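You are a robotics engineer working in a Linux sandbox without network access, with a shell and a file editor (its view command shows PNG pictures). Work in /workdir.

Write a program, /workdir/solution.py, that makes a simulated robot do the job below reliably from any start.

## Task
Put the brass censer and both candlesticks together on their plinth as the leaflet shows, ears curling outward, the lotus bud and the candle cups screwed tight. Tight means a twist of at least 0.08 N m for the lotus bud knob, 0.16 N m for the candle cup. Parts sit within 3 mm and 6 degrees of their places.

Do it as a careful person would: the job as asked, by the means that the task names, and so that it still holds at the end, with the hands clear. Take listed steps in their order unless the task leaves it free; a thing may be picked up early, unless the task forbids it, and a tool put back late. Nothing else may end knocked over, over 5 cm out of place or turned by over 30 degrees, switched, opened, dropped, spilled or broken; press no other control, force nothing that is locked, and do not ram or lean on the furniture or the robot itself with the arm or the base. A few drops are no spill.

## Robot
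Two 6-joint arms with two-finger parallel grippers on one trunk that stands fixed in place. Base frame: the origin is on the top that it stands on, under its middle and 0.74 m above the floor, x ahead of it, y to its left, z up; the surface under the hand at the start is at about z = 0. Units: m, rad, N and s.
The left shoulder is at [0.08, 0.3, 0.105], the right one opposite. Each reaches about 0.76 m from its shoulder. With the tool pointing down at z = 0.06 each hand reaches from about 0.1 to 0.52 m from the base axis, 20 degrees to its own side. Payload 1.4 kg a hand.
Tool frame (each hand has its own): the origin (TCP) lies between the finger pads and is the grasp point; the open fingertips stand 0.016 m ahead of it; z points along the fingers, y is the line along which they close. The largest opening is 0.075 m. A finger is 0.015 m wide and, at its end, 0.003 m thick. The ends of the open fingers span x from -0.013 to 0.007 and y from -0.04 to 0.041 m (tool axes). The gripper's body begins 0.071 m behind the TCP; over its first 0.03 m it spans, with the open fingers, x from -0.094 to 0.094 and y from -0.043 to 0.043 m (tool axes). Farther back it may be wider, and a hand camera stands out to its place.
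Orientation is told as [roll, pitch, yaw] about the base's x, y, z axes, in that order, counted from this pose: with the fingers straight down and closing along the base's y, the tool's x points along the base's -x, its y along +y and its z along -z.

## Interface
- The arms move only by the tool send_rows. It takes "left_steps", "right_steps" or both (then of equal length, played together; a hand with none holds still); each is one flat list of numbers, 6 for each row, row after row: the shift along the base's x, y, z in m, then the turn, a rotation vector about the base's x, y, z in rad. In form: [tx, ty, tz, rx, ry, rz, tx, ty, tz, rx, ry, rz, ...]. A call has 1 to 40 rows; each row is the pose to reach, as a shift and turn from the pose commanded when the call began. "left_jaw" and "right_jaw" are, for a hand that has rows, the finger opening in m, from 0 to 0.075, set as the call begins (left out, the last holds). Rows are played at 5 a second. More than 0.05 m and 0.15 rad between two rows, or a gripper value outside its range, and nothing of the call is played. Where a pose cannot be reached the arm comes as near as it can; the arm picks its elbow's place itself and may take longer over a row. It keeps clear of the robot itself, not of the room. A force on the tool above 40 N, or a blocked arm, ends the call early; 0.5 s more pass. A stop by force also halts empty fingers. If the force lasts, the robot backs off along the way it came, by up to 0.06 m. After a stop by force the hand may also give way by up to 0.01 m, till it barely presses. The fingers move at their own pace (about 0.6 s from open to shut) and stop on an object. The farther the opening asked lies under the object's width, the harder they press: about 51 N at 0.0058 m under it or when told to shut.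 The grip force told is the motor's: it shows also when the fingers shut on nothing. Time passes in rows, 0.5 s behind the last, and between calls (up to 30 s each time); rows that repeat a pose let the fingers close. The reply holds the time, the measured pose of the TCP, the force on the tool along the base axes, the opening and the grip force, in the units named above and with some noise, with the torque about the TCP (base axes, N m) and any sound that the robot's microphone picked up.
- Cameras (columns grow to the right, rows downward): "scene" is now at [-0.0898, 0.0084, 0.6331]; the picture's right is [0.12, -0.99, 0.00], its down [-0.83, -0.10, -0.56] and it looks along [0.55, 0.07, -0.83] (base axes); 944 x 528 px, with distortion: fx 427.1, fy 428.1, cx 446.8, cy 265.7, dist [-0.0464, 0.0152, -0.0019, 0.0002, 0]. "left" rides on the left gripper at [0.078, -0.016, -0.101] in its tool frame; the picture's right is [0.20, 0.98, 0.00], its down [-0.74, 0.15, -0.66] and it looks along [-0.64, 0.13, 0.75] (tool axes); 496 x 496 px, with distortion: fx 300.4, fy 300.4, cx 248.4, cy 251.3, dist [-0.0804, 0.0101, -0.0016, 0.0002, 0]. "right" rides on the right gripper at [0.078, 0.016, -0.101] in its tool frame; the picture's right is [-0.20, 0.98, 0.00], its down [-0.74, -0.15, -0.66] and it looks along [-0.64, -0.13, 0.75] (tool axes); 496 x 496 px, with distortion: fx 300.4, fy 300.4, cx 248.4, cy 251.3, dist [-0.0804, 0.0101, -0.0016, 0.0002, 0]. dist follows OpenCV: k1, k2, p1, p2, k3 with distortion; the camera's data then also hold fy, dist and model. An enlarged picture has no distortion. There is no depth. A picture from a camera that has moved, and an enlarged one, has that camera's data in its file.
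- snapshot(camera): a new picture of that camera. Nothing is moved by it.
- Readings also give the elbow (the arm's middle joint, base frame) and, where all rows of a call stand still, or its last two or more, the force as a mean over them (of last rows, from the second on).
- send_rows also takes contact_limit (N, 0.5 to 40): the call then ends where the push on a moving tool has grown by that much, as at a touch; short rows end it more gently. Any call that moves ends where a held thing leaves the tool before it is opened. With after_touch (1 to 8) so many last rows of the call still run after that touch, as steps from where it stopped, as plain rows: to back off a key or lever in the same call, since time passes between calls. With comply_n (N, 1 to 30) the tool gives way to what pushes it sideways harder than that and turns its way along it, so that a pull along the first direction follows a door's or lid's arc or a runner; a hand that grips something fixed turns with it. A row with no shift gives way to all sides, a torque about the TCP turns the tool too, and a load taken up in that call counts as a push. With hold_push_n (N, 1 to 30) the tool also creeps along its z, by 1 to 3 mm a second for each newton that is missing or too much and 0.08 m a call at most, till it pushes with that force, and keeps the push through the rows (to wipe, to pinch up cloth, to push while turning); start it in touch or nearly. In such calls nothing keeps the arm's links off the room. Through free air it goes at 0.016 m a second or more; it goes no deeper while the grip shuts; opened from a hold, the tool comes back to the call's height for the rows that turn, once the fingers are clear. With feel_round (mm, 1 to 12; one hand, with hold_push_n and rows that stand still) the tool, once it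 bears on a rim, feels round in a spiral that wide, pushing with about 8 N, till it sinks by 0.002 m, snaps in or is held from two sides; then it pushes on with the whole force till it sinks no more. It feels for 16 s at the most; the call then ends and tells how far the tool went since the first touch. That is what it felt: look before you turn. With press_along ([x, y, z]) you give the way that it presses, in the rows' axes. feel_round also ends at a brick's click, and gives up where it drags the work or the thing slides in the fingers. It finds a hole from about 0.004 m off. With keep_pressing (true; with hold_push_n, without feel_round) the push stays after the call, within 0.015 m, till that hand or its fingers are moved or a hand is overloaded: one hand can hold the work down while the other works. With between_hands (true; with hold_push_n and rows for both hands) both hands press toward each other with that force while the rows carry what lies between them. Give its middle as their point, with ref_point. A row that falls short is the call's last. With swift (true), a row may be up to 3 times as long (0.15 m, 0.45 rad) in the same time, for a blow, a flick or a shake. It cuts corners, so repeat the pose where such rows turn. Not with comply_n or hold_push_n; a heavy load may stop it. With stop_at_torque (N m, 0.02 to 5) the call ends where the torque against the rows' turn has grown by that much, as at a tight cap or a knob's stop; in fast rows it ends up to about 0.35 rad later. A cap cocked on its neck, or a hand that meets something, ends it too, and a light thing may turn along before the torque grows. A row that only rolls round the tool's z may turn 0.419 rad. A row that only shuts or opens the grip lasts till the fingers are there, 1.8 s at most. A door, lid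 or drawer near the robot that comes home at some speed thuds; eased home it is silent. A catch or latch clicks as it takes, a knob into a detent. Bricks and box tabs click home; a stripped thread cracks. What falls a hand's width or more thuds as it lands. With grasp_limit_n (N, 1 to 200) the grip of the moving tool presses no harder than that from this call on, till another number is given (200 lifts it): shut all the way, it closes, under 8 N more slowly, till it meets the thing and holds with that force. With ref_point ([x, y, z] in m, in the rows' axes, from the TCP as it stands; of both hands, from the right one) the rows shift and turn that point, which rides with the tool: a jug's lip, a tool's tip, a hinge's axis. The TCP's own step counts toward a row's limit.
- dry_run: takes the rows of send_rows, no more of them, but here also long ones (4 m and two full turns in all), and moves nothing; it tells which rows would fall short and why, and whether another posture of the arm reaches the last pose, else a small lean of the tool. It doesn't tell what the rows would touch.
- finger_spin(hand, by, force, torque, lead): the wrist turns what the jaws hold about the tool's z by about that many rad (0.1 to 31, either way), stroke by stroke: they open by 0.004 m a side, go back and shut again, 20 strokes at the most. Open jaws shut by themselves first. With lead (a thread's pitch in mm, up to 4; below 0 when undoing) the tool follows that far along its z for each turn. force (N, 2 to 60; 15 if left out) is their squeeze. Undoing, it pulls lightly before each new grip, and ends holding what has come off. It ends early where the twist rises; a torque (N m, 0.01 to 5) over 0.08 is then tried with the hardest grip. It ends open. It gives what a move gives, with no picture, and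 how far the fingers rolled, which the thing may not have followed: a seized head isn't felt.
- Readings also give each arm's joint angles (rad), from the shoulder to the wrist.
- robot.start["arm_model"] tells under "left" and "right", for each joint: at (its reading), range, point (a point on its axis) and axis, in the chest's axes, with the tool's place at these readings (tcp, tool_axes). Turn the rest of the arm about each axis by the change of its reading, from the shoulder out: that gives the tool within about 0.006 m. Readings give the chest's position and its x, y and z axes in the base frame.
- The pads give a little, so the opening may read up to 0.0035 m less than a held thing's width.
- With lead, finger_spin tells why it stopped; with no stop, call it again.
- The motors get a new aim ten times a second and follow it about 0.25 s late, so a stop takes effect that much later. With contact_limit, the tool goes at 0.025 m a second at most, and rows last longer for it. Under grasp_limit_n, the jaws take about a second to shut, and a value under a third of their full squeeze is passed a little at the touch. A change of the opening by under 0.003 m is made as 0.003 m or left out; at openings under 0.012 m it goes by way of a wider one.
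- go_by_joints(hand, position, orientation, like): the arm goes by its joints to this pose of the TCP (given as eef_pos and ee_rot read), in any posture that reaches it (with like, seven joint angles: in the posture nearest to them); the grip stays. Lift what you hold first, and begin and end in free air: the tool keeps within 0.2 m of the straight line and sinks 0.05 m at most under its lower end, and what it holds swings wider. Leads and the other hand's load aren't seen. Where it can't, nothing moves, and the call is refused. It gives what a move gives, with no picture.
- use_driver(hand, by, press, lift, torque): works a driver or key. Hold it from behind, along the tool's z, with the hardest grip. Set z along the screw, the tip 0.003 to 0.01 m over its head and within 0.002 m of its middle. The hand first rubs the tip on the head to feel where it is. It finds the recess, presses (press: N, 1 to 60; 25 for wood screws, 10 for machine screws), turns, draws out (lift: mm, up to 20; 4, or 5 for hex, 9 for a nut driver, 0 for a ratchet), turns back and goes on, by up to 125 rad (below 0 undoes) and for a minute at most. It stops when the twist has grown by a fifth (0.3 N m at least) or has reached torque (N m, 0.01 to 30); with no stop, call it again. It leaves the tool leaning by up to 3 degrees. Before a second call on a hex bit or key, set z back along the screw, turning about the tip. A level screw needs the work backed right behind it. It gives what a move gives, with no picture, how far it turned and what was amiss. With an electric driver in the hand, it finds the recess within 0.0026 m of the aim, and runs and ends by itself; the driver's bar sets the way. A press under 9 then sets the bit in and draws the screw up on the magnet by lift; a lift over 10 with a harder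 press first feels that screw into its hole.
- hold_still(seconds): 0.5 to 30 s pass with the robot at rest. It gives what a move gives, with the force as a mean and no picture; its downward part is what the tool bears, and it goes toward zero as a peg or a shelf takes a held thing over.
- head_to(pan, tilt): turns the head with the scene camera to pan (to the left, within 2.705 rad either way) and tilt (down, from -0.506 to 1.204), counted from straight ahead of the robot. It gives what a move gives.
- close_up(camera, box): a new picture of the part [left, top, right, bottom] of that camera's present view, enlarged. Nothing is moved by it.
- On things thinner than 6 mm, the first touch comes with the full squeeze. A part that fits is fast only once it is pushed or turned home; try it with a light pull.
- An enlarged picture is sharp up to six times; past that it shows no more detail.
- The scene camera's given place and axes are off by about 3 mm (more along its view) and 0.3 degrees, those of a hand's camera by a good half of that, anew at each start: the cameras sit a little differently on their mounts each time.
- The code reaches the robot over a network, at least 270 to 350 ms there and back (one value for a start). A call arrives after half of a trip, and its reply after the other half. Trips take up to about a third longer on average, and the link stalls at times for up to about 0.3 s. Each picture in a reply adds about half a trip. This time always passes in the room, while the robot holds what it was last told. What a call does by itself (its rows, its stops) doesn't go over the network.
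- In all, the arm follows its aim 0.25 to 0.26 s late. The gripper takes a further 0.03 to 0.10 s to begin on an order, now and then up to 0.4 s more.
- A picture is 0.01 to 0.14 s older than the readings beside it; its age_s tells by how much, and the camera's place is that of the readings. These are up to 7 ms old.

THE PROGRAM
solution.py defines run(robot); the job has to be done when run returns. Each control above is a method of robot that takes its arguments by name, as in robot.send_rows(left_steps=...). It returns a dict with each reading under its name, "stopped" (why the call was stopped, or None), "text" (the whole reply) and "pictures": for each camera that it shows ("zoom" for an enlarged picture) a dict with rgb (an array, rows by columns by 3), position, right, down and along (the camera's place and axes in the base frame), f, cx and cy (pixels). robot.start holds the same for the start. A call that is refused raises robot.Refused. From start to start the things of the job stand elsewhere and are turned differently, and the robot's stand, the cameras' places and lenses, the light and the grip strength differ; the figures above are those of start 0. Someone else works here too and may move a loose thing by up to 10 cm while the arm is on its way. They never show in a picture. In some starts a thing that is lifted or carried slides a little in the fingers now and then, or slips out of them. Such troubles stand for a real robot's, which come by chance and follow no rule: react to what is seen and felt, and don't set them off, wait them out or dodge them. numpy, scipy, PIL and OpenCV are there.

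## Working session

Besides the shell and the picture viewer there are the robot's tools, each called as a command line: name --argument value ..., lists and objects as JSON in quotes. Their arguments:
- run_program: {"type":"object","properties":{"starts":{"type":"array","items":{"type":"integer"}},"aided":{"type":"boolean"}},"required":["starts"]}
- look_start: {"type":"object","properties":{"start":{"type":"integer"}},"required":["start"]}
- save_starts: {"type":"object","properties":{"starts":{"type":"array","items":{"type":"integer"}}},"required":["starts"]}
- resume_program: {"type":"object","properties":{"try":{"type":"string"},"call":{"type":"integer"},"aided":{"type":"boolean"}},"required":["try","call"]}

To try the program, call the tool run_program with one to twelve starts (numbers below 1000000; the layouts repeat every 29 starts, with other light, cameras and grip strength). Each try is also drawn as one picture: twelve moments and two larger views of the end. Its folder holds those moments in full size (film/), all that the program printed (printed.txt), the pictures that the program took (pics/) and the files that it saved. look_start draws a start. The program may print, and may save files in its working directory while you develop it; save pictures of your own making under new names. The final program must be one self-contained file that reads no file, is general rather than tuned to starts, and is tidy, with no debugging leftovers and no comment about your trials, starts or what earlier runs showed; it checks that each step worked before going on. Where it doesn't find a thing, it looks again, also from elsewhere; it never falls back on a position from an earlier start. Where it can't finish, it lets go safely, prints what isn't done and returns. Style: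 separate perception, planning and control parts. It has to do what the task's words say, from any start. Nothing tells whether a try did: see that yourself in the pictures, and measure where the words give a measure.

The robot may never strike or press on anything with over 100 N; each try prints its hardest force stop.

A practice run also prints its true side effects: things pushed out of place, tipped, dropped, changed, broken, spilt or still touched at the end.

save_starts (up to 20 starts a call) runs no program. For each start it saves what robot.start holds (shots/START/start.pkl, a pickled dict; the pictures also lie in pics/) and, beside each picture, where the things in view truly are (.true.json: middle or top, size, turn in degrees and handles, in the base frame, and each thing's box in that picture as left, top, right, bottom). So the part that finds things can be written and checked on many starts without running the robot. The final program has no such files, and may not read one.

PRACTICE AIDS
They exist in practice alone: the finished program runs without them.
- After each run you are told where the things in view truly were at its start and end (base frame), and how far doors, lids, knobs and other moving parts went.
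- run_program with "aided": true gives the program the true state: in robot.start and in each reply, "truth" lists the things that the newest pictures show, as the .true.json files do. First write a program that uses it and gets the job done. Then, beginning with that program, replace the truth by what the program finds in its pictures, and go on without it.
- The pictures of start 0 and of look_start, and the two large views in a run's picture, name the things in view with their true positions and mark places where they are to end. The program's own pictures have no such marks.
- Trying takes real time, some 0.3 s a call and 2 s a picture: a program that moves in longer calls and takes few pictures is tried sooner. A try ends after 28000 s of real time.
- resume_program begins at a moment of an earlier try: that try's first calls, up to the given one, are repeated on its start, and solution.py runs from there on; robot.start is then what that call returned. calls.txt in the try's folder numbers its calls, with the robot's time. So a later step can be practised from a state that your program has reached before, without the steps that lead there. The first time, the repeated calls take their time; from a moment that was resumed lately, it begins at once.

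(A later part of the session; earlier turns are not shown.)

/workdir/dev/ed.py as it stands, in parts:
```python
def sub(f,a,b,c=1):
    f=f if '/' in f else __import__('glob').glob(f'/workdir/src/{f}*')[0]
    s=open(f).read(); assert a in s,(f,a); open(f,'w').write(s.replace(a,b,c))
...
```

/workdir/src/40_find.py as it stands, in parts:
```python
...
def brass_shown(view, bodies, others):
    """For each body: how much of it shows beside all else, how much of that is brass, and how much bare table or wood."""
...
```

```bash
cd /workdir && cat src/40_find.py
```

```text
# =============================================================================
# Perception: finding things
# =============================================================================

SURE, LIKELY = 0.7, 0.5
TABLE_AREA = (-0.06, 0.72), (-0.88, 0.88)
EAR_IN_BLOCK = shift(z=5 * MM) @ turn(1, 3 * DEG)


def table_coloured(rgb):
    return rgb[..., 2] - rgb[..., 0] > 0.03 * (rgb[..., 2] + rgb[..., 0])


def grown(mask, pixels):
    return cv2.dilate(mask.astype(np.uint8), cv2.getStructuringElement(cv2.MORPH_ELLIPSE, (2 * pixels + 1,) * 2))


def find_plinth(view, arms):
    """The best place for the plinth's dark red top in a wide view; None if none is good."""
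    step, half = 4 * MM, 52
    grid = level_grid((-0.1, 0.7), (-0.7, 0.7), step, PLINTH_TOP)
    colours = view.colours_at(grid)
    red, green, blue = np.moveaxis(colours, -1, 0)
    evidence = ((red - green > 0.03 * (red + green)) & (red - green > 1.3 * (green - blue))) * 1.0 - table_coloured(colours)
    evidence *= cv2.remap(silhouette(view, arms), view.pixels(grid).astype(np.float32), None, cv2.INTER_NEAREST) == 0
    offsets, best = level_grid((-half * step, (half + 0.5) * step), (-half * step, (half + 0.5) * step), step, 0), None
    for yaw in np.arange(0, 180, 2) * DEG:
        outside = (abs(apply(turn(2, -yaw), offsets)) - PLINTH.high)[..., :2].max(-1)
        top, border = outside < 0, (outside > 0) & (outside < 0.025)
        score = cv2.filter2D(evidence, -1, top / top.sum() - border / border.sum(), borderType=cv2.BORDER_CONSTANT)
        if score.max() > (best[0] if best else 0.8):
            best = score.max(), standing(*grid.reshape(-1, 3)[score.argmax(), :2], 0, yaw)
    return best and Body(PLINTH, best[1], spread(5, 5, 1.5, 0.15, 0.15, 2))


def find_leaflet(landmarks, rng):
    """The leaflet's leaning board as an obstacle, from the landmarks in its print; None if they show none."""
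    points = landmarks[(abs(landmarks - [0.58, 0, 0.17]) < [0.27, 0.8, 0.13]).all(1)]
    if len(points) < 30:
        return None
    corners = points[rng.integers(0, len(points), (200, 3))]
    normals = np.cross(corners[:, 1] - corners[:, 0], corners[:, 2] - corners[:, 0])
    near = (abs(((points[:, None] - corners[:, 0]) * unit(normals)).sum(-1)) < 4 * MM) & (norm(normals) > 1e-3)
    points = points[near[:, near.sum(0).argmax()]]
    if len(points) < 25:
        return None
    normal = np.linalg.svd(points - points.mean(0), full_matrices=False)[2][2]
    frame = standing(*points.mean(0)[:2], 0, np.arctan(normal[1] / normal[0]))
    local = apply(inverse(frame), points) / MM
    slope, foot = np.polyfit(local[:, 2], local[:, 0], 1)
    left, right = np.percentile(local[:, 1], [1, 99])
    span = min(left - 30, right - 400), max(right + 30, left + 400)
    side = [(foot - 6, 0), (foot + 285 * slope - 6, 285), (foot + 285 * slope + 40, 285), (foot + 285 * slope + 90, 0)]
    return Body(Shape("leaflet", [Piece(np.array([(x, y, z) for x, z in side for y in span]) * MM, "paper", None)]), frame)


def brass_blobs(view, known):
    """Patches of brass on the table that no known body explains, as (place, radius), largest first."""
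    wooden = [body for body in known if body.shape.look == "wood"]
    explained = silhouette(view, [body for body in known if body not in wooden])
    brass = (tint(view.smooth, "brass") > 0.8) & (grown(explained, 2 if view.camera == "scene" else 7) == 0)
    count, labels, boxes, _ = cv2.connectedComponentsWithStats(grown(brass, 2))
    table = table_coloured(view.smooth) | (silhouette(view, wooden) > 0)
    blobs = []
    for label in np.flatnonzero(boxes[1:, 4] > 40) + 1:
        left, top, width, height, _ = boxes[label]
        window = np.s_[max(top - 8, 0):top + height + 8, max(left - 8, 0):left + width + 8]
        own = labels[window] == label
        place = view.on_level([left + width / 2, top + height / 2], 0.02)[0]
        scale = view.scale_at(place)
        area, radius = (brass[window] & own).sum() / scale ** 2, max(width, height) / 2 / scale
        on_table = all(low < value < high for value, (low, high) in zip(place, TABLE_AREA))
        if on_table and area > 1.1e-4 and radius < 0.15 and table[window][(grown(own, 6) > 0) & ~own].mean() > 0.15:
            blobs.append((area, place, radius))
    return [blob[1:] for blob in sorted(blobs, key=lambda blob: -blob[0])]


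def well_seen(view, points, blockers):
    """Which points a wide view shows with room for a part around them."""
    pixels, mask = view.pixels(points), past_fingers(view)
    seen = view.inside(pixels, 30) & ((norm(points - view.eye) < 0.45) | (view.camera == "scene"))
    for corner in itertools.product((-25, 25), repeat=2):
        seen[seen] = mask[tuple((pixels[seen] + corner).astype(int).T[::-1])] > 0
    seen[seen] = ~hidden(view.eye, points[seen], blockers, 8 * MM)
    return seen


def usual_rests(shape):
    """How a part stands at the start: upright, but the bud lies and the ears are in their block."""
    if shape is KNOB:
        return [rest for rest in shape.rests if abs(rest[2, 2]) < 0.5]
    return [EAR_IN_BLOCK if shape is EAR else np.eye(4)]


class Cover:
    """Tells how a part would fall, in some views, on brass that nothing else explains and on bare ground."""

    def __init__(self, shape, views, others):
        self.shape, self.views, self.maps = shape, views, []
        for view in views:
            alike, robot, wood = (grown(silhouette(view, [body for body in others if body.shape.look == look]), 2) > 0
                                  for look in ("brass", "robot", "wood"))
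            level = tint(view.smooth, "brass")
            brass = level > np.where(wood, 0.9, 0.6)
            bare = (level < 0.55) & (table_coloured(view.smooth) | (tint(view.smooth, "wood") > 0.8)) & ~robot
            self.maps.append((np.dstack([brass, bare]) & ~alike[..., None]).astype(np.uint8))

    def shares(self, poses, views=None):
        """For each pose, the shares of the part on such brass and on bare ground, each summed over the views."""
        points = apply(poses, self.shape.filling)
        return sum(cv2.remap(marks, view.pixels(points).astype(np.float32), None, cv2.INTER_NEAREST).mean(1)
                   for view, marks in zip(views or self.views, self.maps)).T


def apart(shape, poses, pose):
    """How far a shape at each of some poses is from itself at another, on average."""
    return norm(apply(poses, shape.filling[:16]) - apply(pose, shape.filling[:16])).mean(-1)


def in_hand(grip, tool, pose, doubt, sinking):
    """A gripped part at a pose, with its doubt given about the pinch; it may also have sunk by about sinking (mm)."""
    carry = lever(tool @ shift(z=FINGER_END / 2), pose[:3, 3])
    body = Body(grip.part.shape, pose, carry @ doubt @ carry.T + spread(0, 0, sinking, 0, 0, 0))
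    body.hand = grip.side
    return body


def as_before(grip, tool):
    """A gripped part as it sits in the hand if it has not slid."""
    if grip.anchor is not None:
        return in_hand(grip, tool, tool @ grip.anchor, spread(0.5, 0.4, 0.5, 0.8, 1.2, 0.8), 0.6)
    return in_hand(grip, tool, tool @ grip.pose, spread(0.9, 0.5, 0.9, grip.hold.give, 1.5, grip.hold.give), 0.8)


def as_slid(grip, tool, cover):
    """The likeliest ways in which a gripped part may have slid and swung between the pads."""
    shape, pinch, pose = grip.part.shape, tool @ shift(z=FINGER_END / 2), tool @ grip.pose
    slides = np.arange(-42, 43, 3) * MM
    x, z, swings = np.array(np.meshgrid(slides, slides, np.arange(-60, 61, 5) * DEG)).reshape(3, -1)
    changes = turn(1, swings)
    changes[:, 0, 3], changes[:, 2, 3] = x, z
    poses = pinch @ changes @ inverse(pinch) @ pose
    oddness = np.hypot(x, z) + 3 * np.maximum(changes[:, :3, 3] @ pinch[2, :3], 0) + 0.04 * abs(swings)
    held = shape.distance(apply(inverse(poses), pinch[:3, 3])) < 14 * MM
    poses = poses[held] if held.any() else pose[None]
    scores = [1, -2] @ cover.shares(poses) - 2 * oddness[held if held.any() else 0]
    guesses = [pose, shift(z=-5 * MM) @ pose] + [pinch @ turn(axis, sign * 7 * DEG) @ inverse(pinch) @ pose
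                                                 for axis in (0, 2) for sign in (-1, 1) if grip.hold.slanted]
    for _ in range(9):
        guesses.append(poses[scores.argmax()])
        scores[apart(shape, poses, guesses[-1]) < 4.5 * MM] = -np.inf
    return [in_hand(grip, tool, guess, spread(2, 0.6, 2, grip.hold.give, 4, grip.hold.give), 2.5) for guess in guesses]


class Sighting:
    """A guess at a gripped part, and at what it is to be seated on, as fitted to views.

    merit weighs how well the views bear it out against how far it has moved from the expected pose.
    """

    def __init__(self, bodies, views, cover, expected):
        self.part, self.guides, self.views = bodies[0], bodies[1:], views
        self.outline = (self.part.borne_out - 0.4).sum()
        self.brass, bare = cover.shares(self.part.pose[None], views)[:, 0]
        self.astray = bare / (self.brass + bare + 0.1)
        self.moved, swing = apart(self.part.shape, self.part.pose, expected), difference(self.part.pose, expected)[3:]
        self.merit = self.outline + 40 * (self.brass - bare) - min(1.2 * self.moved / MM, 14) - min(norm(swing) / DEG, 16)

    @property
    def sure(self):
        return self.outline > 9 and self.part.support > SURE and self.astray < 0.13

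    @property
    def clear(self):
        return self.outline > 7 and self.part.borne_out.mean() > LIKELY + 0.08 and self.astray < 0.25

    @property
    def possible(self):
        """Whether the views show some of the part, and nothing that speaks against this guess."""
        return self.clear or (self.brass > 0.2 and self.astray < 0.13 and self.part.evidence > -0.01)


def post_under(ear):
    """The piece of the ear block that an ear stands in; none if it lies."""
    upright = ear.shape is EAR and lean_of(ear.pose) < 15 * DEG
    return [Body(EAR_POST, standing(*ear.pose[:2, 3], 0, yaw_of(ear.pose)))] * int(upright)


def likely_bodies(view, place, radius, guesses, known):
    """Slides each guess, a (shape, rest), over a blob. Returns the bodies that match best, in order."""
    scale = 750
    patch = view.patch(view.pixels(place), int((2 * radius + 0.03) * scale), scale / view.scale_at(place))
    level = np.clip((tint(patch.rgb, "brass") - 0.35) / 0.55, 0, 1)
    unseen = (silhouette(patch, [body for body in known if body.shape.look != "wood"]) > 0) | ~patch.rgb.any(2)
    level[unseen] = 0.4
    spot = np.array(np.mgrid[:len(level), :len(level)]) - len(level) / 2
    blob = max((level * ~unseen)[np.hypot(*spot) < 1.2 * radius * scale].sum(), 1)
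    matches = []
    for shape, rest in guesses:
        height, ranked = apply(rest, shape.centre)[2], []
        start = view.on_level(view.pixels(place), height)[0]
        for pose in shape.turned(rest, 15 * DEG):
            body = Body(shape, shift(*(start - apply(pose, shape.centre))[:2]) @ pose)
            hulls = [hull for hull, piece in zip(hulls_of(patch, body), shape.pieces) if piece.look == "brass"]
            mask = paint(np.zeros(level.shape, np.uint8), hulls)
            left, top, width, tall = cv2.boundingRect(grown(mask, 5))
            mask = mask[top:top + tall, left:left + width].astype(np.float32)
            if not 0 < mask.sum() < 4 * blob:
                continue
            rim = mask - cv2.GaussianBlur(mask, (0, 0), 2.0)
            fill = cv2.matchTemplate(level, mask, cv2.TM_CCORR) / mask.sum()
            score = cv2.matchTemplate(level, rim, cv2.TM_CCORR) / (rim * mask).sum() * fill
            score += 0.3 * fill * min(mask.sum() / blob, 1)
            rows, columns = np.mgrid[:len(score), :len(score[0])]
            score[np.hypot(columns - left, rows - top) > (radius + 0.01) * scale] = 0
            _, best, _, corner = cv2.minMaxLoc(score)
            moved = patch.on_level(patch.pixels(start) + corner - [left, top], height)[0]
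            ranked.append((best, Body(shape, shift(*(moved - start)) @ body.pose)))
        matches += sorted(ranked, key=lambda match: -match[0])[:2]
    matches.sort(key=lambda match: -match[0])
    return [body for score, body in matches[:6] if score > max(0.3, 0.7 * matches[0][0])]


def brass_shown(view, bodies, others):
    """For each body: how much of it shows beside all else, how much of that is brass, and how much bare table or wood."""
    masks = [paint(np.zeros(view.size[::-1], np.uint8),
                   [hull for hull, piece in zip(hulls_of(view, body), body.shape.pieces) if piece.look == "brass"])
             for body in bodies]
    alone = sum(masks, silhouette(view, [other for other in others if other.shape.look != "wood"])) == 1
    shares = []
    for body, mask in zip(bodies, masks):
        colours = view.rgb[alone & (mask > 0)]
        shown = len(colours) / max(mask.sum(), 1) * view.inside(view.pixels(body.box)).mean()
        brass = tint(colours, "brass") > 0.5
        bare = table_coloured(colours.astype(float)) | (~brass & (tint(colours, "wood") > 0.8))
        shares.append((shown, brass.sum() / max(len(colours), 1), bare.sum() / max(len(colours), 1)))
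    return shares


def identify(view, place, radius, guesses, known):
    """The part that best explains a blob in an enlarged view; None if none does."""
    bodies = likely_bodies(view, place, radius, guesses, known)
    for body in bodies:
        tilt = 0.3 if lean_of(body.pose) < DEG else 2 if post_under(body) else 8
        others, centre = known + post_under(body), shift(*body.shape.centre)
        start = body.pose @ centre
        for _ in range(3):
            before, body.pose, body.doubt = body.support, start @ inverse(centre), spread(4, 4, 1.5, tilt, tilt, 10)
            fit_bodies([body], [view], others, 3 * MM)
            start = nudge(start, difference(body.pose @ centre, start) * [1, 1, 0, 0, 0, 1])
            if not max(before, 0.3) + 0.03 < body.support < SURE + 0.1:
                break
        body.support *= min(1.0, brass_shown(view, [body], others)[0][1] / 0.75, body.shown / 0.55)
    return max((body for body in bodies if body.support > SURE), key=lambda body: body.evidence, default=None)


def merged(bodies, frame):
    """Several bodies as one, with its origin in frame."""
    pieces = [Piece(apply(inverse(frame) @ body.pose, piece.corners), piece.look, piece.give, piece.round)
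              for body in bodies for piece in body.shape.pieces]
    return Body(Shape("stack", pieces), frame)


def table_plane(points, spreads):
    """The change of frame that lays measured points of the table top on z = 0."""
    rows, weights = np.c_[points[:, :2], np.ones(len(points))], 1 / spreads ** 2
    for _ in range(5):
        normal = rows.T @ (rows * weights[:, None]) + np.diag(np.array([0.4 * DEG, 0.4 * DEG, 5 * MM]) ** -2)
        plane = np.linalg.solve(normal, rows.T @ (weights * points[:, 2]))
        weights = 1 / (spreads ** 2 + (rows @ plane - points[:, 2]) ** 2)
    return nudge(np.eye(4), np.array([0, 0, -plane[2], -plane[1], plane[0], 0]))
```

```bash
cd /workdir && cat dev/ed.py && cat /tmp/f2.py
```

```text
def sub(f,a,b,c=1):
    f=f if '/' in f else __import__('glob').glob(f'/workdir/src/{f}*')[0]
    s=open(f).read(); assert a in s,(f,a); open(f,'w').write(s.replace(a,b,c))
def between(f,a,b,new):
    f=f if '/' in f else __import__('glob').glob(f'/workdir/src/{f}*')[0]
    s=open(f).read(); i=s.index(a); j=s.index(b,i+1) if b else len(s); open(f,'w').write(s[:i]+new+s[j:])
exec(open('/workdir/dev/ofl.py').read())
import collections
for d in sorted(glob.glob('/workdir/runs/025_start*'))[int(sys.argv[1])::2]:
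  f=sorted(glob.glob(d+'/ck_*.pkl'),key=lambda f:int(f.split('_')[-1][:-4]))[0]; J=restore(os.path.basename(d),int(f.split('_')[-1][:-4])); C=collections.Counter()
  for k in records(d):
    if k['tag']!='blob': continue
    v=view_at(d,k['n'],k['camera'],k['pose']); S=shapes()
    known=[Body(S[a],p) for a,p in k['bodies'] if a in S]
    for s in SIDES: a=J.driver.arms[s]; known+=robot_bodies(s,a.true_frames(k['qs'][s]),0.075)
    b=identify(v,k['place'],k['radius'],[(sh,r) for sh in PARTS for r in usual_rests(sh)],known)
    old=k['post'][0][0] if k['post'] else None; new=b and b.shape.name; C[old==new]+=1
    if old!=new and not (old and lean_of(k['post'][0][1])>0.3 and old!='lotus bud'): print(d[-7:],k['n'],k['camera'],k['place'].round(2),old,'->',new,b and round(b.support,2))
  print(d[-7:],dict(C))
```

```bash
cd /workdir && cat src/70_look.py
```

```text
# =============================================================================
# Control: keeping an eye on things
# =============================================================================

class Lookout:
    """Takes pictures and keeps the scene up to date from them.

    puzzles are where brass was seen but no part made out. unseen weighs the places to be searched.
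    """

    TOUR = ((0.35, 0.41, 0.23, -0.55, 0.75, -0.3), (0.41, 0.36, 0.24, -0.75, 0.63, 0.65),
            (0.3, 0.33, 0.22, -0.44, 0.78, -0.35), (0.35, 0.29, 0.25, -0.91, 0.78, -0.35),
            (0.36, 0.27, 0.21, -0.48, 0.36, -0.27), (0.37, 0.25, 0.26, -0.35, 0.49, 0.53),
            (0.3, 0.16, 0.22, -0.9, 0.55, 0.24), (0.24, 0.08, 0.21, -0.54, 0.68, -0.71),
            (0.26, 0.06, 0.23, -0.09, 0.73, 0.16), (0.4, 0.02, 0.21, -0.44, 0.52, 0.18),
            (0.42, 0.13, 0.26, 0.23, 0.6, -0.38), (0.36, 0.17, 0.21, 0.1, 0.48, 0.24))
    HEAD_TOUR = (0.4, 0.75), (-0.4, 0.75), (0, 0.6), (0, 0.95)
    HEAD_SEARCH = (0, 1.05), (0.9, 1.0), (-0.9, 1.0)
    LOOKS = 18
    PLACES = np.array([place for place in level_grid((-0.01, 0.64), (-0.81, 0.82), 0.03, 0.03).reshape(-1, 3)
                       if 0.1 < np.hypot(place[0] - 0.06, abs(place[1]) - 0.3) < 0.6 and norm(place) > 0.1])

    def __init__(self, driver, scene, mover, rng):
        self.driver, self.scene, self.mover, self.rng = driver, scene, mover, rng
        self.puzzles, self.unseen = [], np.ones(len(self.PLACES))

    def blockers(self, without=()):
        bodies = self.scene.things() + self.mover.bodies("left") + self.mover.bodies("right")
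        return [body for body in bodies if body not in without]

    # --- Getting to know the robot and the table

    def survey(self):
        """Calibrates the arms and cameras, and finds all things."""
        views = self.calibrate()
        leaflet = find_leaflet(self.driver.rig.landmarks, self.rng)
        self.scene.fixtures += [leaflet] if leaflet else []
        self.search()
        if not self.scene.plinth.part:
            raise Trouble("the plinth is nowhere to be seen")
        self.level(views)
        self.measure_plinth(self.scene.plinth.part)
        self.scene.note_table()

    def calibrate(self):
        """Takes overlapping pictures with all cameras and adjusts the rig to them; returns the views."""
        driver, views = self.driver, []
        for side, arm in driver.arms.items():
            place = driver.pose(side)[:2, 3]
            driver.swing(side, [arm.backward(tool_pose([*place, *way[:1]], 0, way[1])) for way in ((0.165, 0.15), (0.23, 0.6))])
            driver.relax(side)
            self.mover.travel(side, parked(arm))
        views += [driver.turn_head(*direction) for direction in self.HEAD_TOUR]
        views.append(driver.close_up("scene", np.array([[0.55, 0.25, 0.1], [0.55, -0.25, 0.1]]), 0.05))
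        for side, arm in driver.arms.items():
            for x, y, z, heading, tilt, roll in self.TOUR:
                tool = tool_pose([x, y * arm.sign, z], heading * arm.sign, tilt) @ turn(2, roll * arm.sign)
                self.mover.travel(side, arm.backward(tool))
                views.append(driver.snapshot(side))
            self.mover.travel(side, parked(arm))
        fitting = driver.rig.calibrate(views)
        log("cal", fitting)  #D
        if np.median(fitting) < 15:
            raise Trouble("the pictures show too little to calibrate the arms")
        return views

    def level(self, views):
        """Lays the calibrated frame's z = 0 on the table, as the standing parts show it from several sides."""
        points, spreads, masks = [], [], [past_fingers(view) for view in views]
        for part in [part for part in self.scene.loose if lean_of(part.pose) < DEG]:
            seeing = [view for view, mask in zip(views, masks) if view.inside(pixels := view.pixels(part.box)).all()
                      and mask[tuple(pixels.astype(int).T[::-1])].all()]
            seeing = [views[0]] + sorted(seeing, key=lambda view: -view.scale_at(part.middle))[:4]
            probe = Body(part.shape, part.pose, spread(4, 4, 5, 0.3, 0.3, 3))
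            fit_bodies([probe], seeing, self.scene.things([part]), reach=6 * MM)
            if probe.support > SURE - 0.1:
                points.append(probe.pose[:3, 3])
                spreads.append(np.hypot(probe.doubt[2, 2] ** 0.5, 0.4 * MM))
        change = table_plane(np.reshape(points, (-1, 3)), np.array(spreads))
        log("level", mm(difference(change, np.eye(4))), "rest", (apply(change, np.reshape(points, (-1, 3)))[:, 2] / MM).round(1), (np.array(spreads) / MM).round(1))  #D
        self.driver.rig.move_frame(change)
        eye = self.driver.wide_view("scene").eye
        for body in self.scene.things():
            height, ray = body.pose[2, 3] * (lean_of(body.pose) > DEG), apply(change, body.pose[:3, 3]) - eye
            body.pose = make_pose(body.pose[:3, :3], eye + ray * (height - eye[2]) / ray[2])

    def measure_plinth(self, plinth):
        self.face(plinth.middle, 150)
        views = [self.driver.close_up("scene", apply(plinth.pose, [[x, 0, PLINTH_TOP]]), 0.085) for x in (-0.125, 0, 0.125)]
        plinth.pose, plinth.doubt = standing(*plinth.pose[:2, 3], 0, yaw_of(plinth.pose)), spread(5, 5, 0.15, 0.03, 0.03, 2)
        self.fit([plinth], [view for view in views if view], [self.scene.plinth.part], 9 * MM, "plinth")
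        plinth.pose = standing(*plinth.pose[:2, 3], 0, yaw_of(plinth.pose))

    # --- Finding things

    def search(self):
        """Looks until all is found: from the head, and then with an arm posed to show what was hidden."""
        boards = [body for body in self.scene.fixtures if body.shape.look == "paper"]
        self.unseen[:] = ~hidden(self.driver.wide_view("scene").eye, self.PLACES, boards)
        for side in SIDES:
            self.mover.park(side)
        for attempt in range(self.LOOKS):
            if self.scene.plinth.part and not self.scene.missing():
                break
            if attempt < len(self.HEAD_SEARCH):
                self.scan(self.driver.turn_head(*self.HEAD_SEARCH[attempt]))
            elif attempt == len(self.HEAD_SEARCH):
                self.check_seats()
            else:
                with contextlib.suppress(Trouble):
                    self.look_from_elsewhere()

    def look_from_elsewhere(self):
        driver, lookouts = self.driver, {}
        for side, arm in driver.arms.items():
            own = (self.PLACES[:, 1] * arm.sign > -0.05) & (self.unseen > 0.02 * self.unseen.max())
            if own.any():
                lookouts[side] = best_lookout(arm, driver.wide_view(side), driver.rig.mounts[side],
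                                              driver.wide_view("scene").eye, self.PLACES[own], self.unseen[own],
                                              self.scene, self.rng)
        side = max(lookouts, key=lambda side: lookouts[side][0])
        log("  lookout", side, round(lookouts[side][0], 1), "of", self.unseen.sum().round(1), lookouts[side][2].round(2))  #D
        self.mover.park(OTHER[side])
        self.mover.travel(side, lookouts[side][1], WIDE_OPEN)
        self.review(side, lookouts[side][2], 200)

    def review(self, side, point, border=130):
        """Looks around a point from the head and from a hand. Returns whether anything has changed."""
        view = self.face(point, border) or self.driver.snapshot("scene")
        return self.scan(view) | self.scan(self.driver.snapshot(side))

    def scan(self, view):
        """Forgets the parts that a wide view shows to be gone, and notes new ones. Returns whether there were any."""
        scene = self.scene
        if not scene.plinth.part:
            scene.plinth.part = find_plinth(view, self.blockers())
        before = [part for part in scene.things() if part.shape.holds]
        shares = dict(zip(before, brass_shown(view, before, self.blockers(before))))
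        log("  scan", view.camera, [(p.shape.name[-4:], round(float(a), 2), round(float(b), 2), round(float(c), 2)) for p, (a, b, c) in shares.items() if a > 0.3 and b < 0.75])  #D
        keep("scan", view, bodies=[(b.shape.name, b.pose) for b in scene.things()], qs=dict(self.driver.q))  #D
        for part, (shown, _, bare) in shares.items():
            if shown > 0.35 and bare > 0.5 and (view.camera == "scene" or well_seen(view, part.middle[None], [])[0]):
                scene.forget(part)
        if scene.missing():
            self.unseen[well_seen(view, self.PLACES, self.blockers(scene.things()))] *= 0.15
            self.unseen[well_seen(view, self.PLACES, self.blockers())] *= 0.3
        tried = [] if scene.missing() else list(self.puzzles)
        while blobs := [(place, radius) for place, radius in brass_blobs(view, self.blockers())
                        if all(norm(place - other) > 0.012 for other in tried)]:
            tried.append(blobs[0][0])
            part = self.examine(view.camera, *blobs[0])
            if not part:
                self.note_puzzle(blobs[0][0])
                continue
            scene.loose.append(part)
            scene.fixtures += post_under(part)
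            if scene.shortage(part.shape) < 0:
                twins = [twin for twin in scene.loose if twin.shape is part.shape]
                unseen = [twin for twin in twins if twin in shares and shares[twin][0] <= 0.35]
                for twin in unseen or [min(twins, key=lambda twin: twin.support)]:
                    scene.forget(twin)
        return set(before) != {part for part in scene.things() if part.shape.holds}

    def note_puzzle(self, place):
        if all(norm(place - other) > 0.02 for other in self.puzzles):
            self.unseen[norm(self.PLACES - place) < 0.04] += 3
        self.puzzles.append(place)

    def examine(self, camera, place, radius):
        """The part that a patch of brass is: standing as usual, or else a missing one that has fallen."""
        view, known, plinth = self.driver.close_up(camera, place[None], radius + 0.035), self.blockers(), self.scene.plinth.part
        if view is None:
            return None
        part = identify(view, place, radius, [(shape, rest) for shape in PARTS for rest in usual_rests(shape)], known)
        if not part and self.scene.table is not None:
            on_plinth = plinth.shape.distance(apply(inverse(plinth.pose), place[None]))[0] < 0.01
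            part = identify(view, place, radius, [(shape, shift(z=height) @ rest) for shape in self.scene.missing()
                                                  for rest in shape.rests for height in (0, PLINTH_TOP)[:1 + on_plinth]], known)
        log("  blob", camera, place.round(3), round(radius, 3), part and (part.shape.name, part.pose[:3, 3].round(4), round(part.support, 2), round(lean_of(part.pose) / DEG)))  #D
        keep("blob", view, place=place, radius=radius, bodies=[(b.shape.name, b.pose) for b in self.scene.things()], qs=dict(self.driver.q), post=[(part.shape.name, part.pose)] if part else [])  #D
        return part

    def check_plinth(self):
        """Finds the plinth anew; if it has been moved, all that is on it goes along."""
        known = self.scene.plinth.part
        found = find_plinth(self.face(known.middle, 150) or self.driver.snapshot("scene"), self.blockers([known]))
        if found:
            offset = inverse(known.pose) @ found.pose
            found.pose = found.pose @ turn(2, np.pi * (offset[0, 0] < 0))
            self.measure_plinth(found)
            if found.support > LIKELY and norm(difference(found.pose, known.pose) * [1, 1, 0, 0, 0, 0.15]) > 3 * MM:
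                self.scene.carry(self.scene.plinth, found.pose @ inverse(known.pose))

    def check_seats(self):
        """Looks whether missing parts are in or on their seats."""
        for seat in self.scene.seats if self.scene.table is not None else ():
            if not seat.part and seat.base.part and self.scene.shortage(seat.shape) > 0:
                heights = {0.0, seat.thread, min(seat.entry, 0.02)}
                parts = [Body(seat.shape, seat.raised(height), spread(3, 3, 1.5, 4, 4, 4)) for height in heights]
                views = self.zooms(np.concatenate([part.box for part in parts]))
                for part in parts:
                    self.fit([part], views, tag="seat")
                part = max(parts, key=lambda part: part.support)
                if part.support > SURE and brass_shown(views[0], [part], [])[0][1] > 0.7:
                    self.settle(seat, part)

    def settle(self, seat, part):
        """Notes a part as seated if it is, and else as loose."""
        self.scene.forget(part)
        self.scene.fill(seat if seat.base and seat.takes(part) else Seat(part.shape), part)

    # --- Measuring things

    def face(self, point, border=70):
        """Turns the head to a point unless that is well in view; returns the new view, if any."""
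        view = self.driver.wide_view("scene")
        if view.inside(view.pixels(point), border):
            return None
        way = point - view.eye
        return self.driver.turn_head(np.arctan2(way[1], way[0]), min(1.2, np.arctan2(-way[2], norm(way[:2]))))

    def zooms(self, points, border=0.009):
        """Enlarged pictures of points, from the head and from each hand that has them before its camera."""
        middle = points.mean(0)
        self.face(middle)
        cameras = [side for side in SIDES if norm(self.driver.pose(side)[:3, 3] - middle) < 0.6]
        views = [self.driver.close_up(camera, points, border) for camera in ["scene", *cameras]]
        return [view for view in views if view]

    def watch(self, seat, part, side, tools):
        """Poses the idle arm to show a part at its seat from the side, clear of the other at all its tool poses."""
        driver, idle, arm = self.driver, OTHER[side], self.driver.arms[side]
        busy = [robot_bodies(side, arm.frames(q, arm.true_links), driver.width(side))
                for q in [*arm.solve(np.array(tools)), driver.q[side]] if np.isfinite(q).all()]
        guide, members = self.guide(seat)
        posture = best_watch(driver.arms[idle], driver.wide_view(idle), driver.rig.mounts[idle], driver.width(idle),
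                             [part, guide], self.scene.things([seat.part, *members]),
                             apply(tools[0], driver.rig.mounts[side][:3, 3]), busy, self.scene.floor(), self.rng)
        log("  watch", idle, None if posture is None else (driver.arms[idle].forward(posture)[:3, 3] - seat.pose[:3, 3]).round(2))  #D
        if posture is not None:
            with contextlib.suppress(Trouble):
                self.mover.travel(idle, posture)

    def fit(self, bodies, views, without=(), reach=4 * MM, tag=""):
        prior = [(b.shape if b.shape.name == "stack" else b.shape.name, b.pose, b.doubt) for b in bodies]  #D
        fitted = fit_bodies(bodies, views, self.blockers([*bodies, *without]), reach)
        log_fit(self, tag, bodies, views, fitted, prior, without, reach)  #D
        return fitted

    def locate(self, part):
        """Measures a loose part, and with it the hand that is about to take it."""
        upright = lean_of(part.pose) < 1.5 * DEG and abs(part.pose[2, 3]) < 3 * MM
        tilt = 0.2 if upright else 2 if part.shape is EAR else 5
        views, centre, fits = self.zooms(part.box), shift(*apply(part.pose, part.shape.centre)), []
        for yaw in 0, -7, 7, -14, 14, -21, 21:
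            probe = Body(part.shape, centre @ turn(2, yaw * DEG) @ inverse(centre) @ part.pose,
                         spread(3, 3, 0.5 if upright else 1.2, tilt, tilt, 4))
            fitted = self.fit([probe], views, [part], 9 * MM, "locate")
            fits.append((probe.support + 0.02 * (not yaw), probe.pose, fitted))
            if probe.support > SURE + 0.1 or (upright and not part.shape.period):
                break
        part.support, part.pose, views = max(fits, key=lambda fit: fit[0])
        if part.support < LIKELY:
            self.scene.forget(part)
            raise Trouble(f"the {part.shape.name} is not where it was")
        self.driver.adopt(views)

    def guide(self, seat):
        """What a seat is on, as one body with its origin at the seat's mouth, and the parts that this is made of."""
        on_plinth = seat.base is self.scene.plinth
        parts = [seat.base.part] if on_plinth else [p for p in self.scene.stack(seat.base) if p is not seat.part]
        guide = merged(parts, seat.raised(seat.entry))
        guide.doubt = spread(0.6, 0.6, 0.15, 0.03, 0.03, 0.15) if on_plinth else spread(1, 1, 0.2, 0.1, 0.1, 1)
        return guide, parts

    def around(self, seat):
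        """Points around the mouth of a seat; on the plinth they take in an end of it."""
        length, width = {STAND: (0.175, 0.05), FOOT: (0.05, 0.05)}.get(seat.shape, (0.03, 0.03))
        return apply(seat.raised(seat.entry - 0.02), [(x, y, 0) for x in (-length, length) for y in (-width, width)])

    def sight_grip(self, seat, border):
        """Finds the gripped part in new pictures: as before, unless they clearly show it to have slid or swung."""
        grip = self.scene.grip
        part, tool = grip.part, self.driver.pose(grip.side)
        part.pose = tool @ grip.pose
        views = self.zooms(np.r_[part.box, self.around(seat)] if seat else part.box, border)
        self.mover.check(grip.side)
        guide, members = self.guide(seat) if seat else (None, [])
        cover = Cover(part.shape, views, self.blockers([part]))

        def sight(body):
            bodies = [body] + ([copy.copy(guide)] if seat else [])
            return Sighting(bodies, self.fit(bodies, views, [part] + members, tag="grip"), cover, part.pose)

        first = sight(as_before(grip, tool))
        if first.sure:
            return first, False
        best = max(map(sight, as_slid(grip, tool, cover)), key=lambda sighting: sighting.merit * sighting.clear)
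        slid = best.clear and best.merit > first.merit + 0.1 * first.outline + 2
        log("   doubt", [(round(s.outline), round(float(s.brass), 2), round(float(s.astray), 2)) for s in (first, best)], slid, round(best.moved / MM, 1))  #D
        return (best if slid else first), slid

    def measure_grip(self, seat=None):
        """Measures how the gripped part sits in the hand, and with it the seat that it is near.

        Away from a seat, pictures that show nothing clear leave it as it was.
        """
        grip = self.scene.grip
        for border in 0.009, 0.035, 0.009:
            sighting, slid = self.sight_grip(seat, border)
            near = sighting.moved < 5 * MM
            if sighting.clear or (seat and sighting.possible):
                self.driver.adopt(sighting.views)
                grip.part.pose = sighting.part.pose
                grip.pose = inverse(self.driver.pose(grip.side)) @ grip.part.pose
                self.driver.load_point[grip.side] = apply(grip.pose, grip.part.shape.centre)
                if slid or sighting.outline > grip.anchored_by:
                    grip.anchor, grip.anchored_by = (grip.pose, sighting.outline) if near else (None, 0)
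                for guide in sighting.guides:
                    self.note_guide(seat, guide)
            if sighting.possible and near:
                return
        if seat and not sighting.possible:
            raise Trouble(f"the {grip.part.shape.name} cannot be made out in the hand")

    def block_hangs(self, grip):
        """Whether the tenon of a lifted ear is seen to be still in wood."""
        tenon = Body(TENON, self.driver.pose(grip.side) @ grip.pose)
        hands = [body for body in self.blockers() if body.shape.look == "robot"]
        shares = np.array([brass_shown(view, [tenon], hands)[0] for view in self.zooms(tenon.box)])
        log("  tenon", shares.round(2).tolist())  #D
        return shares[:, 0] @ shares[:, 2] > 0.6 * max(shares[:, 0].sum(), 0.3)

    def sight_offered(self, side):
        """The gripped part as the other hand sees it."""
        part = self.scene.grip.part
        probe = Body(part.shape, part.pose, spread(1.5, 1.5, 1.5, 0.5, 0.5, 0.5))
        view = self.driver.close_up(side, part.box, 0.009)
        views = self.fit([probe], [view] if view else [], [part], 6 * MM, "offered")
        if probe.support < LIKELY:
            raise Trouble(f"the {side} hand does not see the {part.shape.name}")
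        self.driver.adopt(views)
        return probe

    def note_guide(self, seat, guide):
        """Shifts and turns what a seat is on to where it was seen."""
        if guide.support < LIKELY - 0.15:
            raise Trouble(f"the {seat.base.shape.name} is not where it was")
        mouth = seat.raised(seat.entry)
        self.scene.carry(seat.base, standing(*guide.pose[:2, 3], mouth[2, 3], yaw_of(guide.pose)) @ inverse(mouth))

    def inspect(self, seat):
        """Measures how a part sits in its seat: as it should, unless another pose fits the pictures clearly better."""
        part = seat.part
        guide, members = self.guide(seat)
        views = self.zooms(np.r_[part.box, self.around(seat)])
        tilt = 0.2 if seat.base is self.scene.plinth else 1.0
        tries = []
        for doubt in spread(1, 1, 1.5 if seat.twist else 0.3, tilt, tilt, 2), spread(2, 2, 2, 2, 2, 3):
            bodies = [Body(part.shape, part.pose, doubt), copy.copy(guide)]
            tries.append((bodies, self.fit(bodies, views, [part] + members, tag="inspect")))
        (probe, guide), views = max(tries, key=lambda fit: fit[0][0].support + 0.04 * (fit is tries[0]))
        if probe.support < LIKELY + 0.03:
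            self.scene.forget(part)
            raise Trouble(f"the {part.shape.name} is not seen in its seat")
        self.note_guide(seat, guide)
        self.driver.adopt(views)
        part.pose = probe.pose
        log("  SEAT", part.shape.name, (np.array(seat.error(part)) / [MM, MM, DEG]).round(1), round(lean_of(part.pose) / DEG, 1))  #D
        self.settle(seat, part)
        if not seat.part:
            raise Trouble(f"the {part.shape.name} does not sit right")
```

```bash
cd /workdir && python3 - <<'E'
exec(open('dev/ed.py').read())
sub('40',"""        for _ in range(3):
            before, body.pose""","""        for refits in range(3):
            before, body.pose""")
sub('40',"""        body.support *= min(1.0, brass_shown(view, [body], others)[0][1] / 0.75, body.shown / 0.55)
""","""        body.support *= min(1.0, brass_shown(view, [body], others)[0][1] / 0.75, body.shown / 0.55) - 0.025 * refits
""")
E
(timeout 500 python3 /tmp/f2.py 0 > /tmp/f2_0.txt 2>&1 &) ; timeout 500 python3 /tmp/f2.py 1; sleep 5; cat /tmp/f2_0.txt
```

```text
start10 86 scene [ 0.3  -0.24  0.02] censer ear -> None None
start10 613 left [ 0.46 -0.09  0.02] None -> lotus bud 0.71
start10 {True: 18, False: 2}
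start13 {True: 28}
_start2 1360 scene [0.18 0.06 0.02] censer stand -> None None
_start2 1363 scene [0.18 0.06 0.02] censer stand -> None None
_start2 {True: 21, False: 2}
start27 81 scene [ 0.19 -0.1   0.02] None -> censer ear 0.83
start27 90 scene [ 0.22 -0.2   0.02] candle cup -> None None
start27 {True: 21, False: 2}
start35 69 scene [0.11 0.01 0.02] None -> censer stand 0.8
start35 82 scene [0.32 0.55 0.02] candle cup -> None None
start35 {True: 17, False: 3}
```

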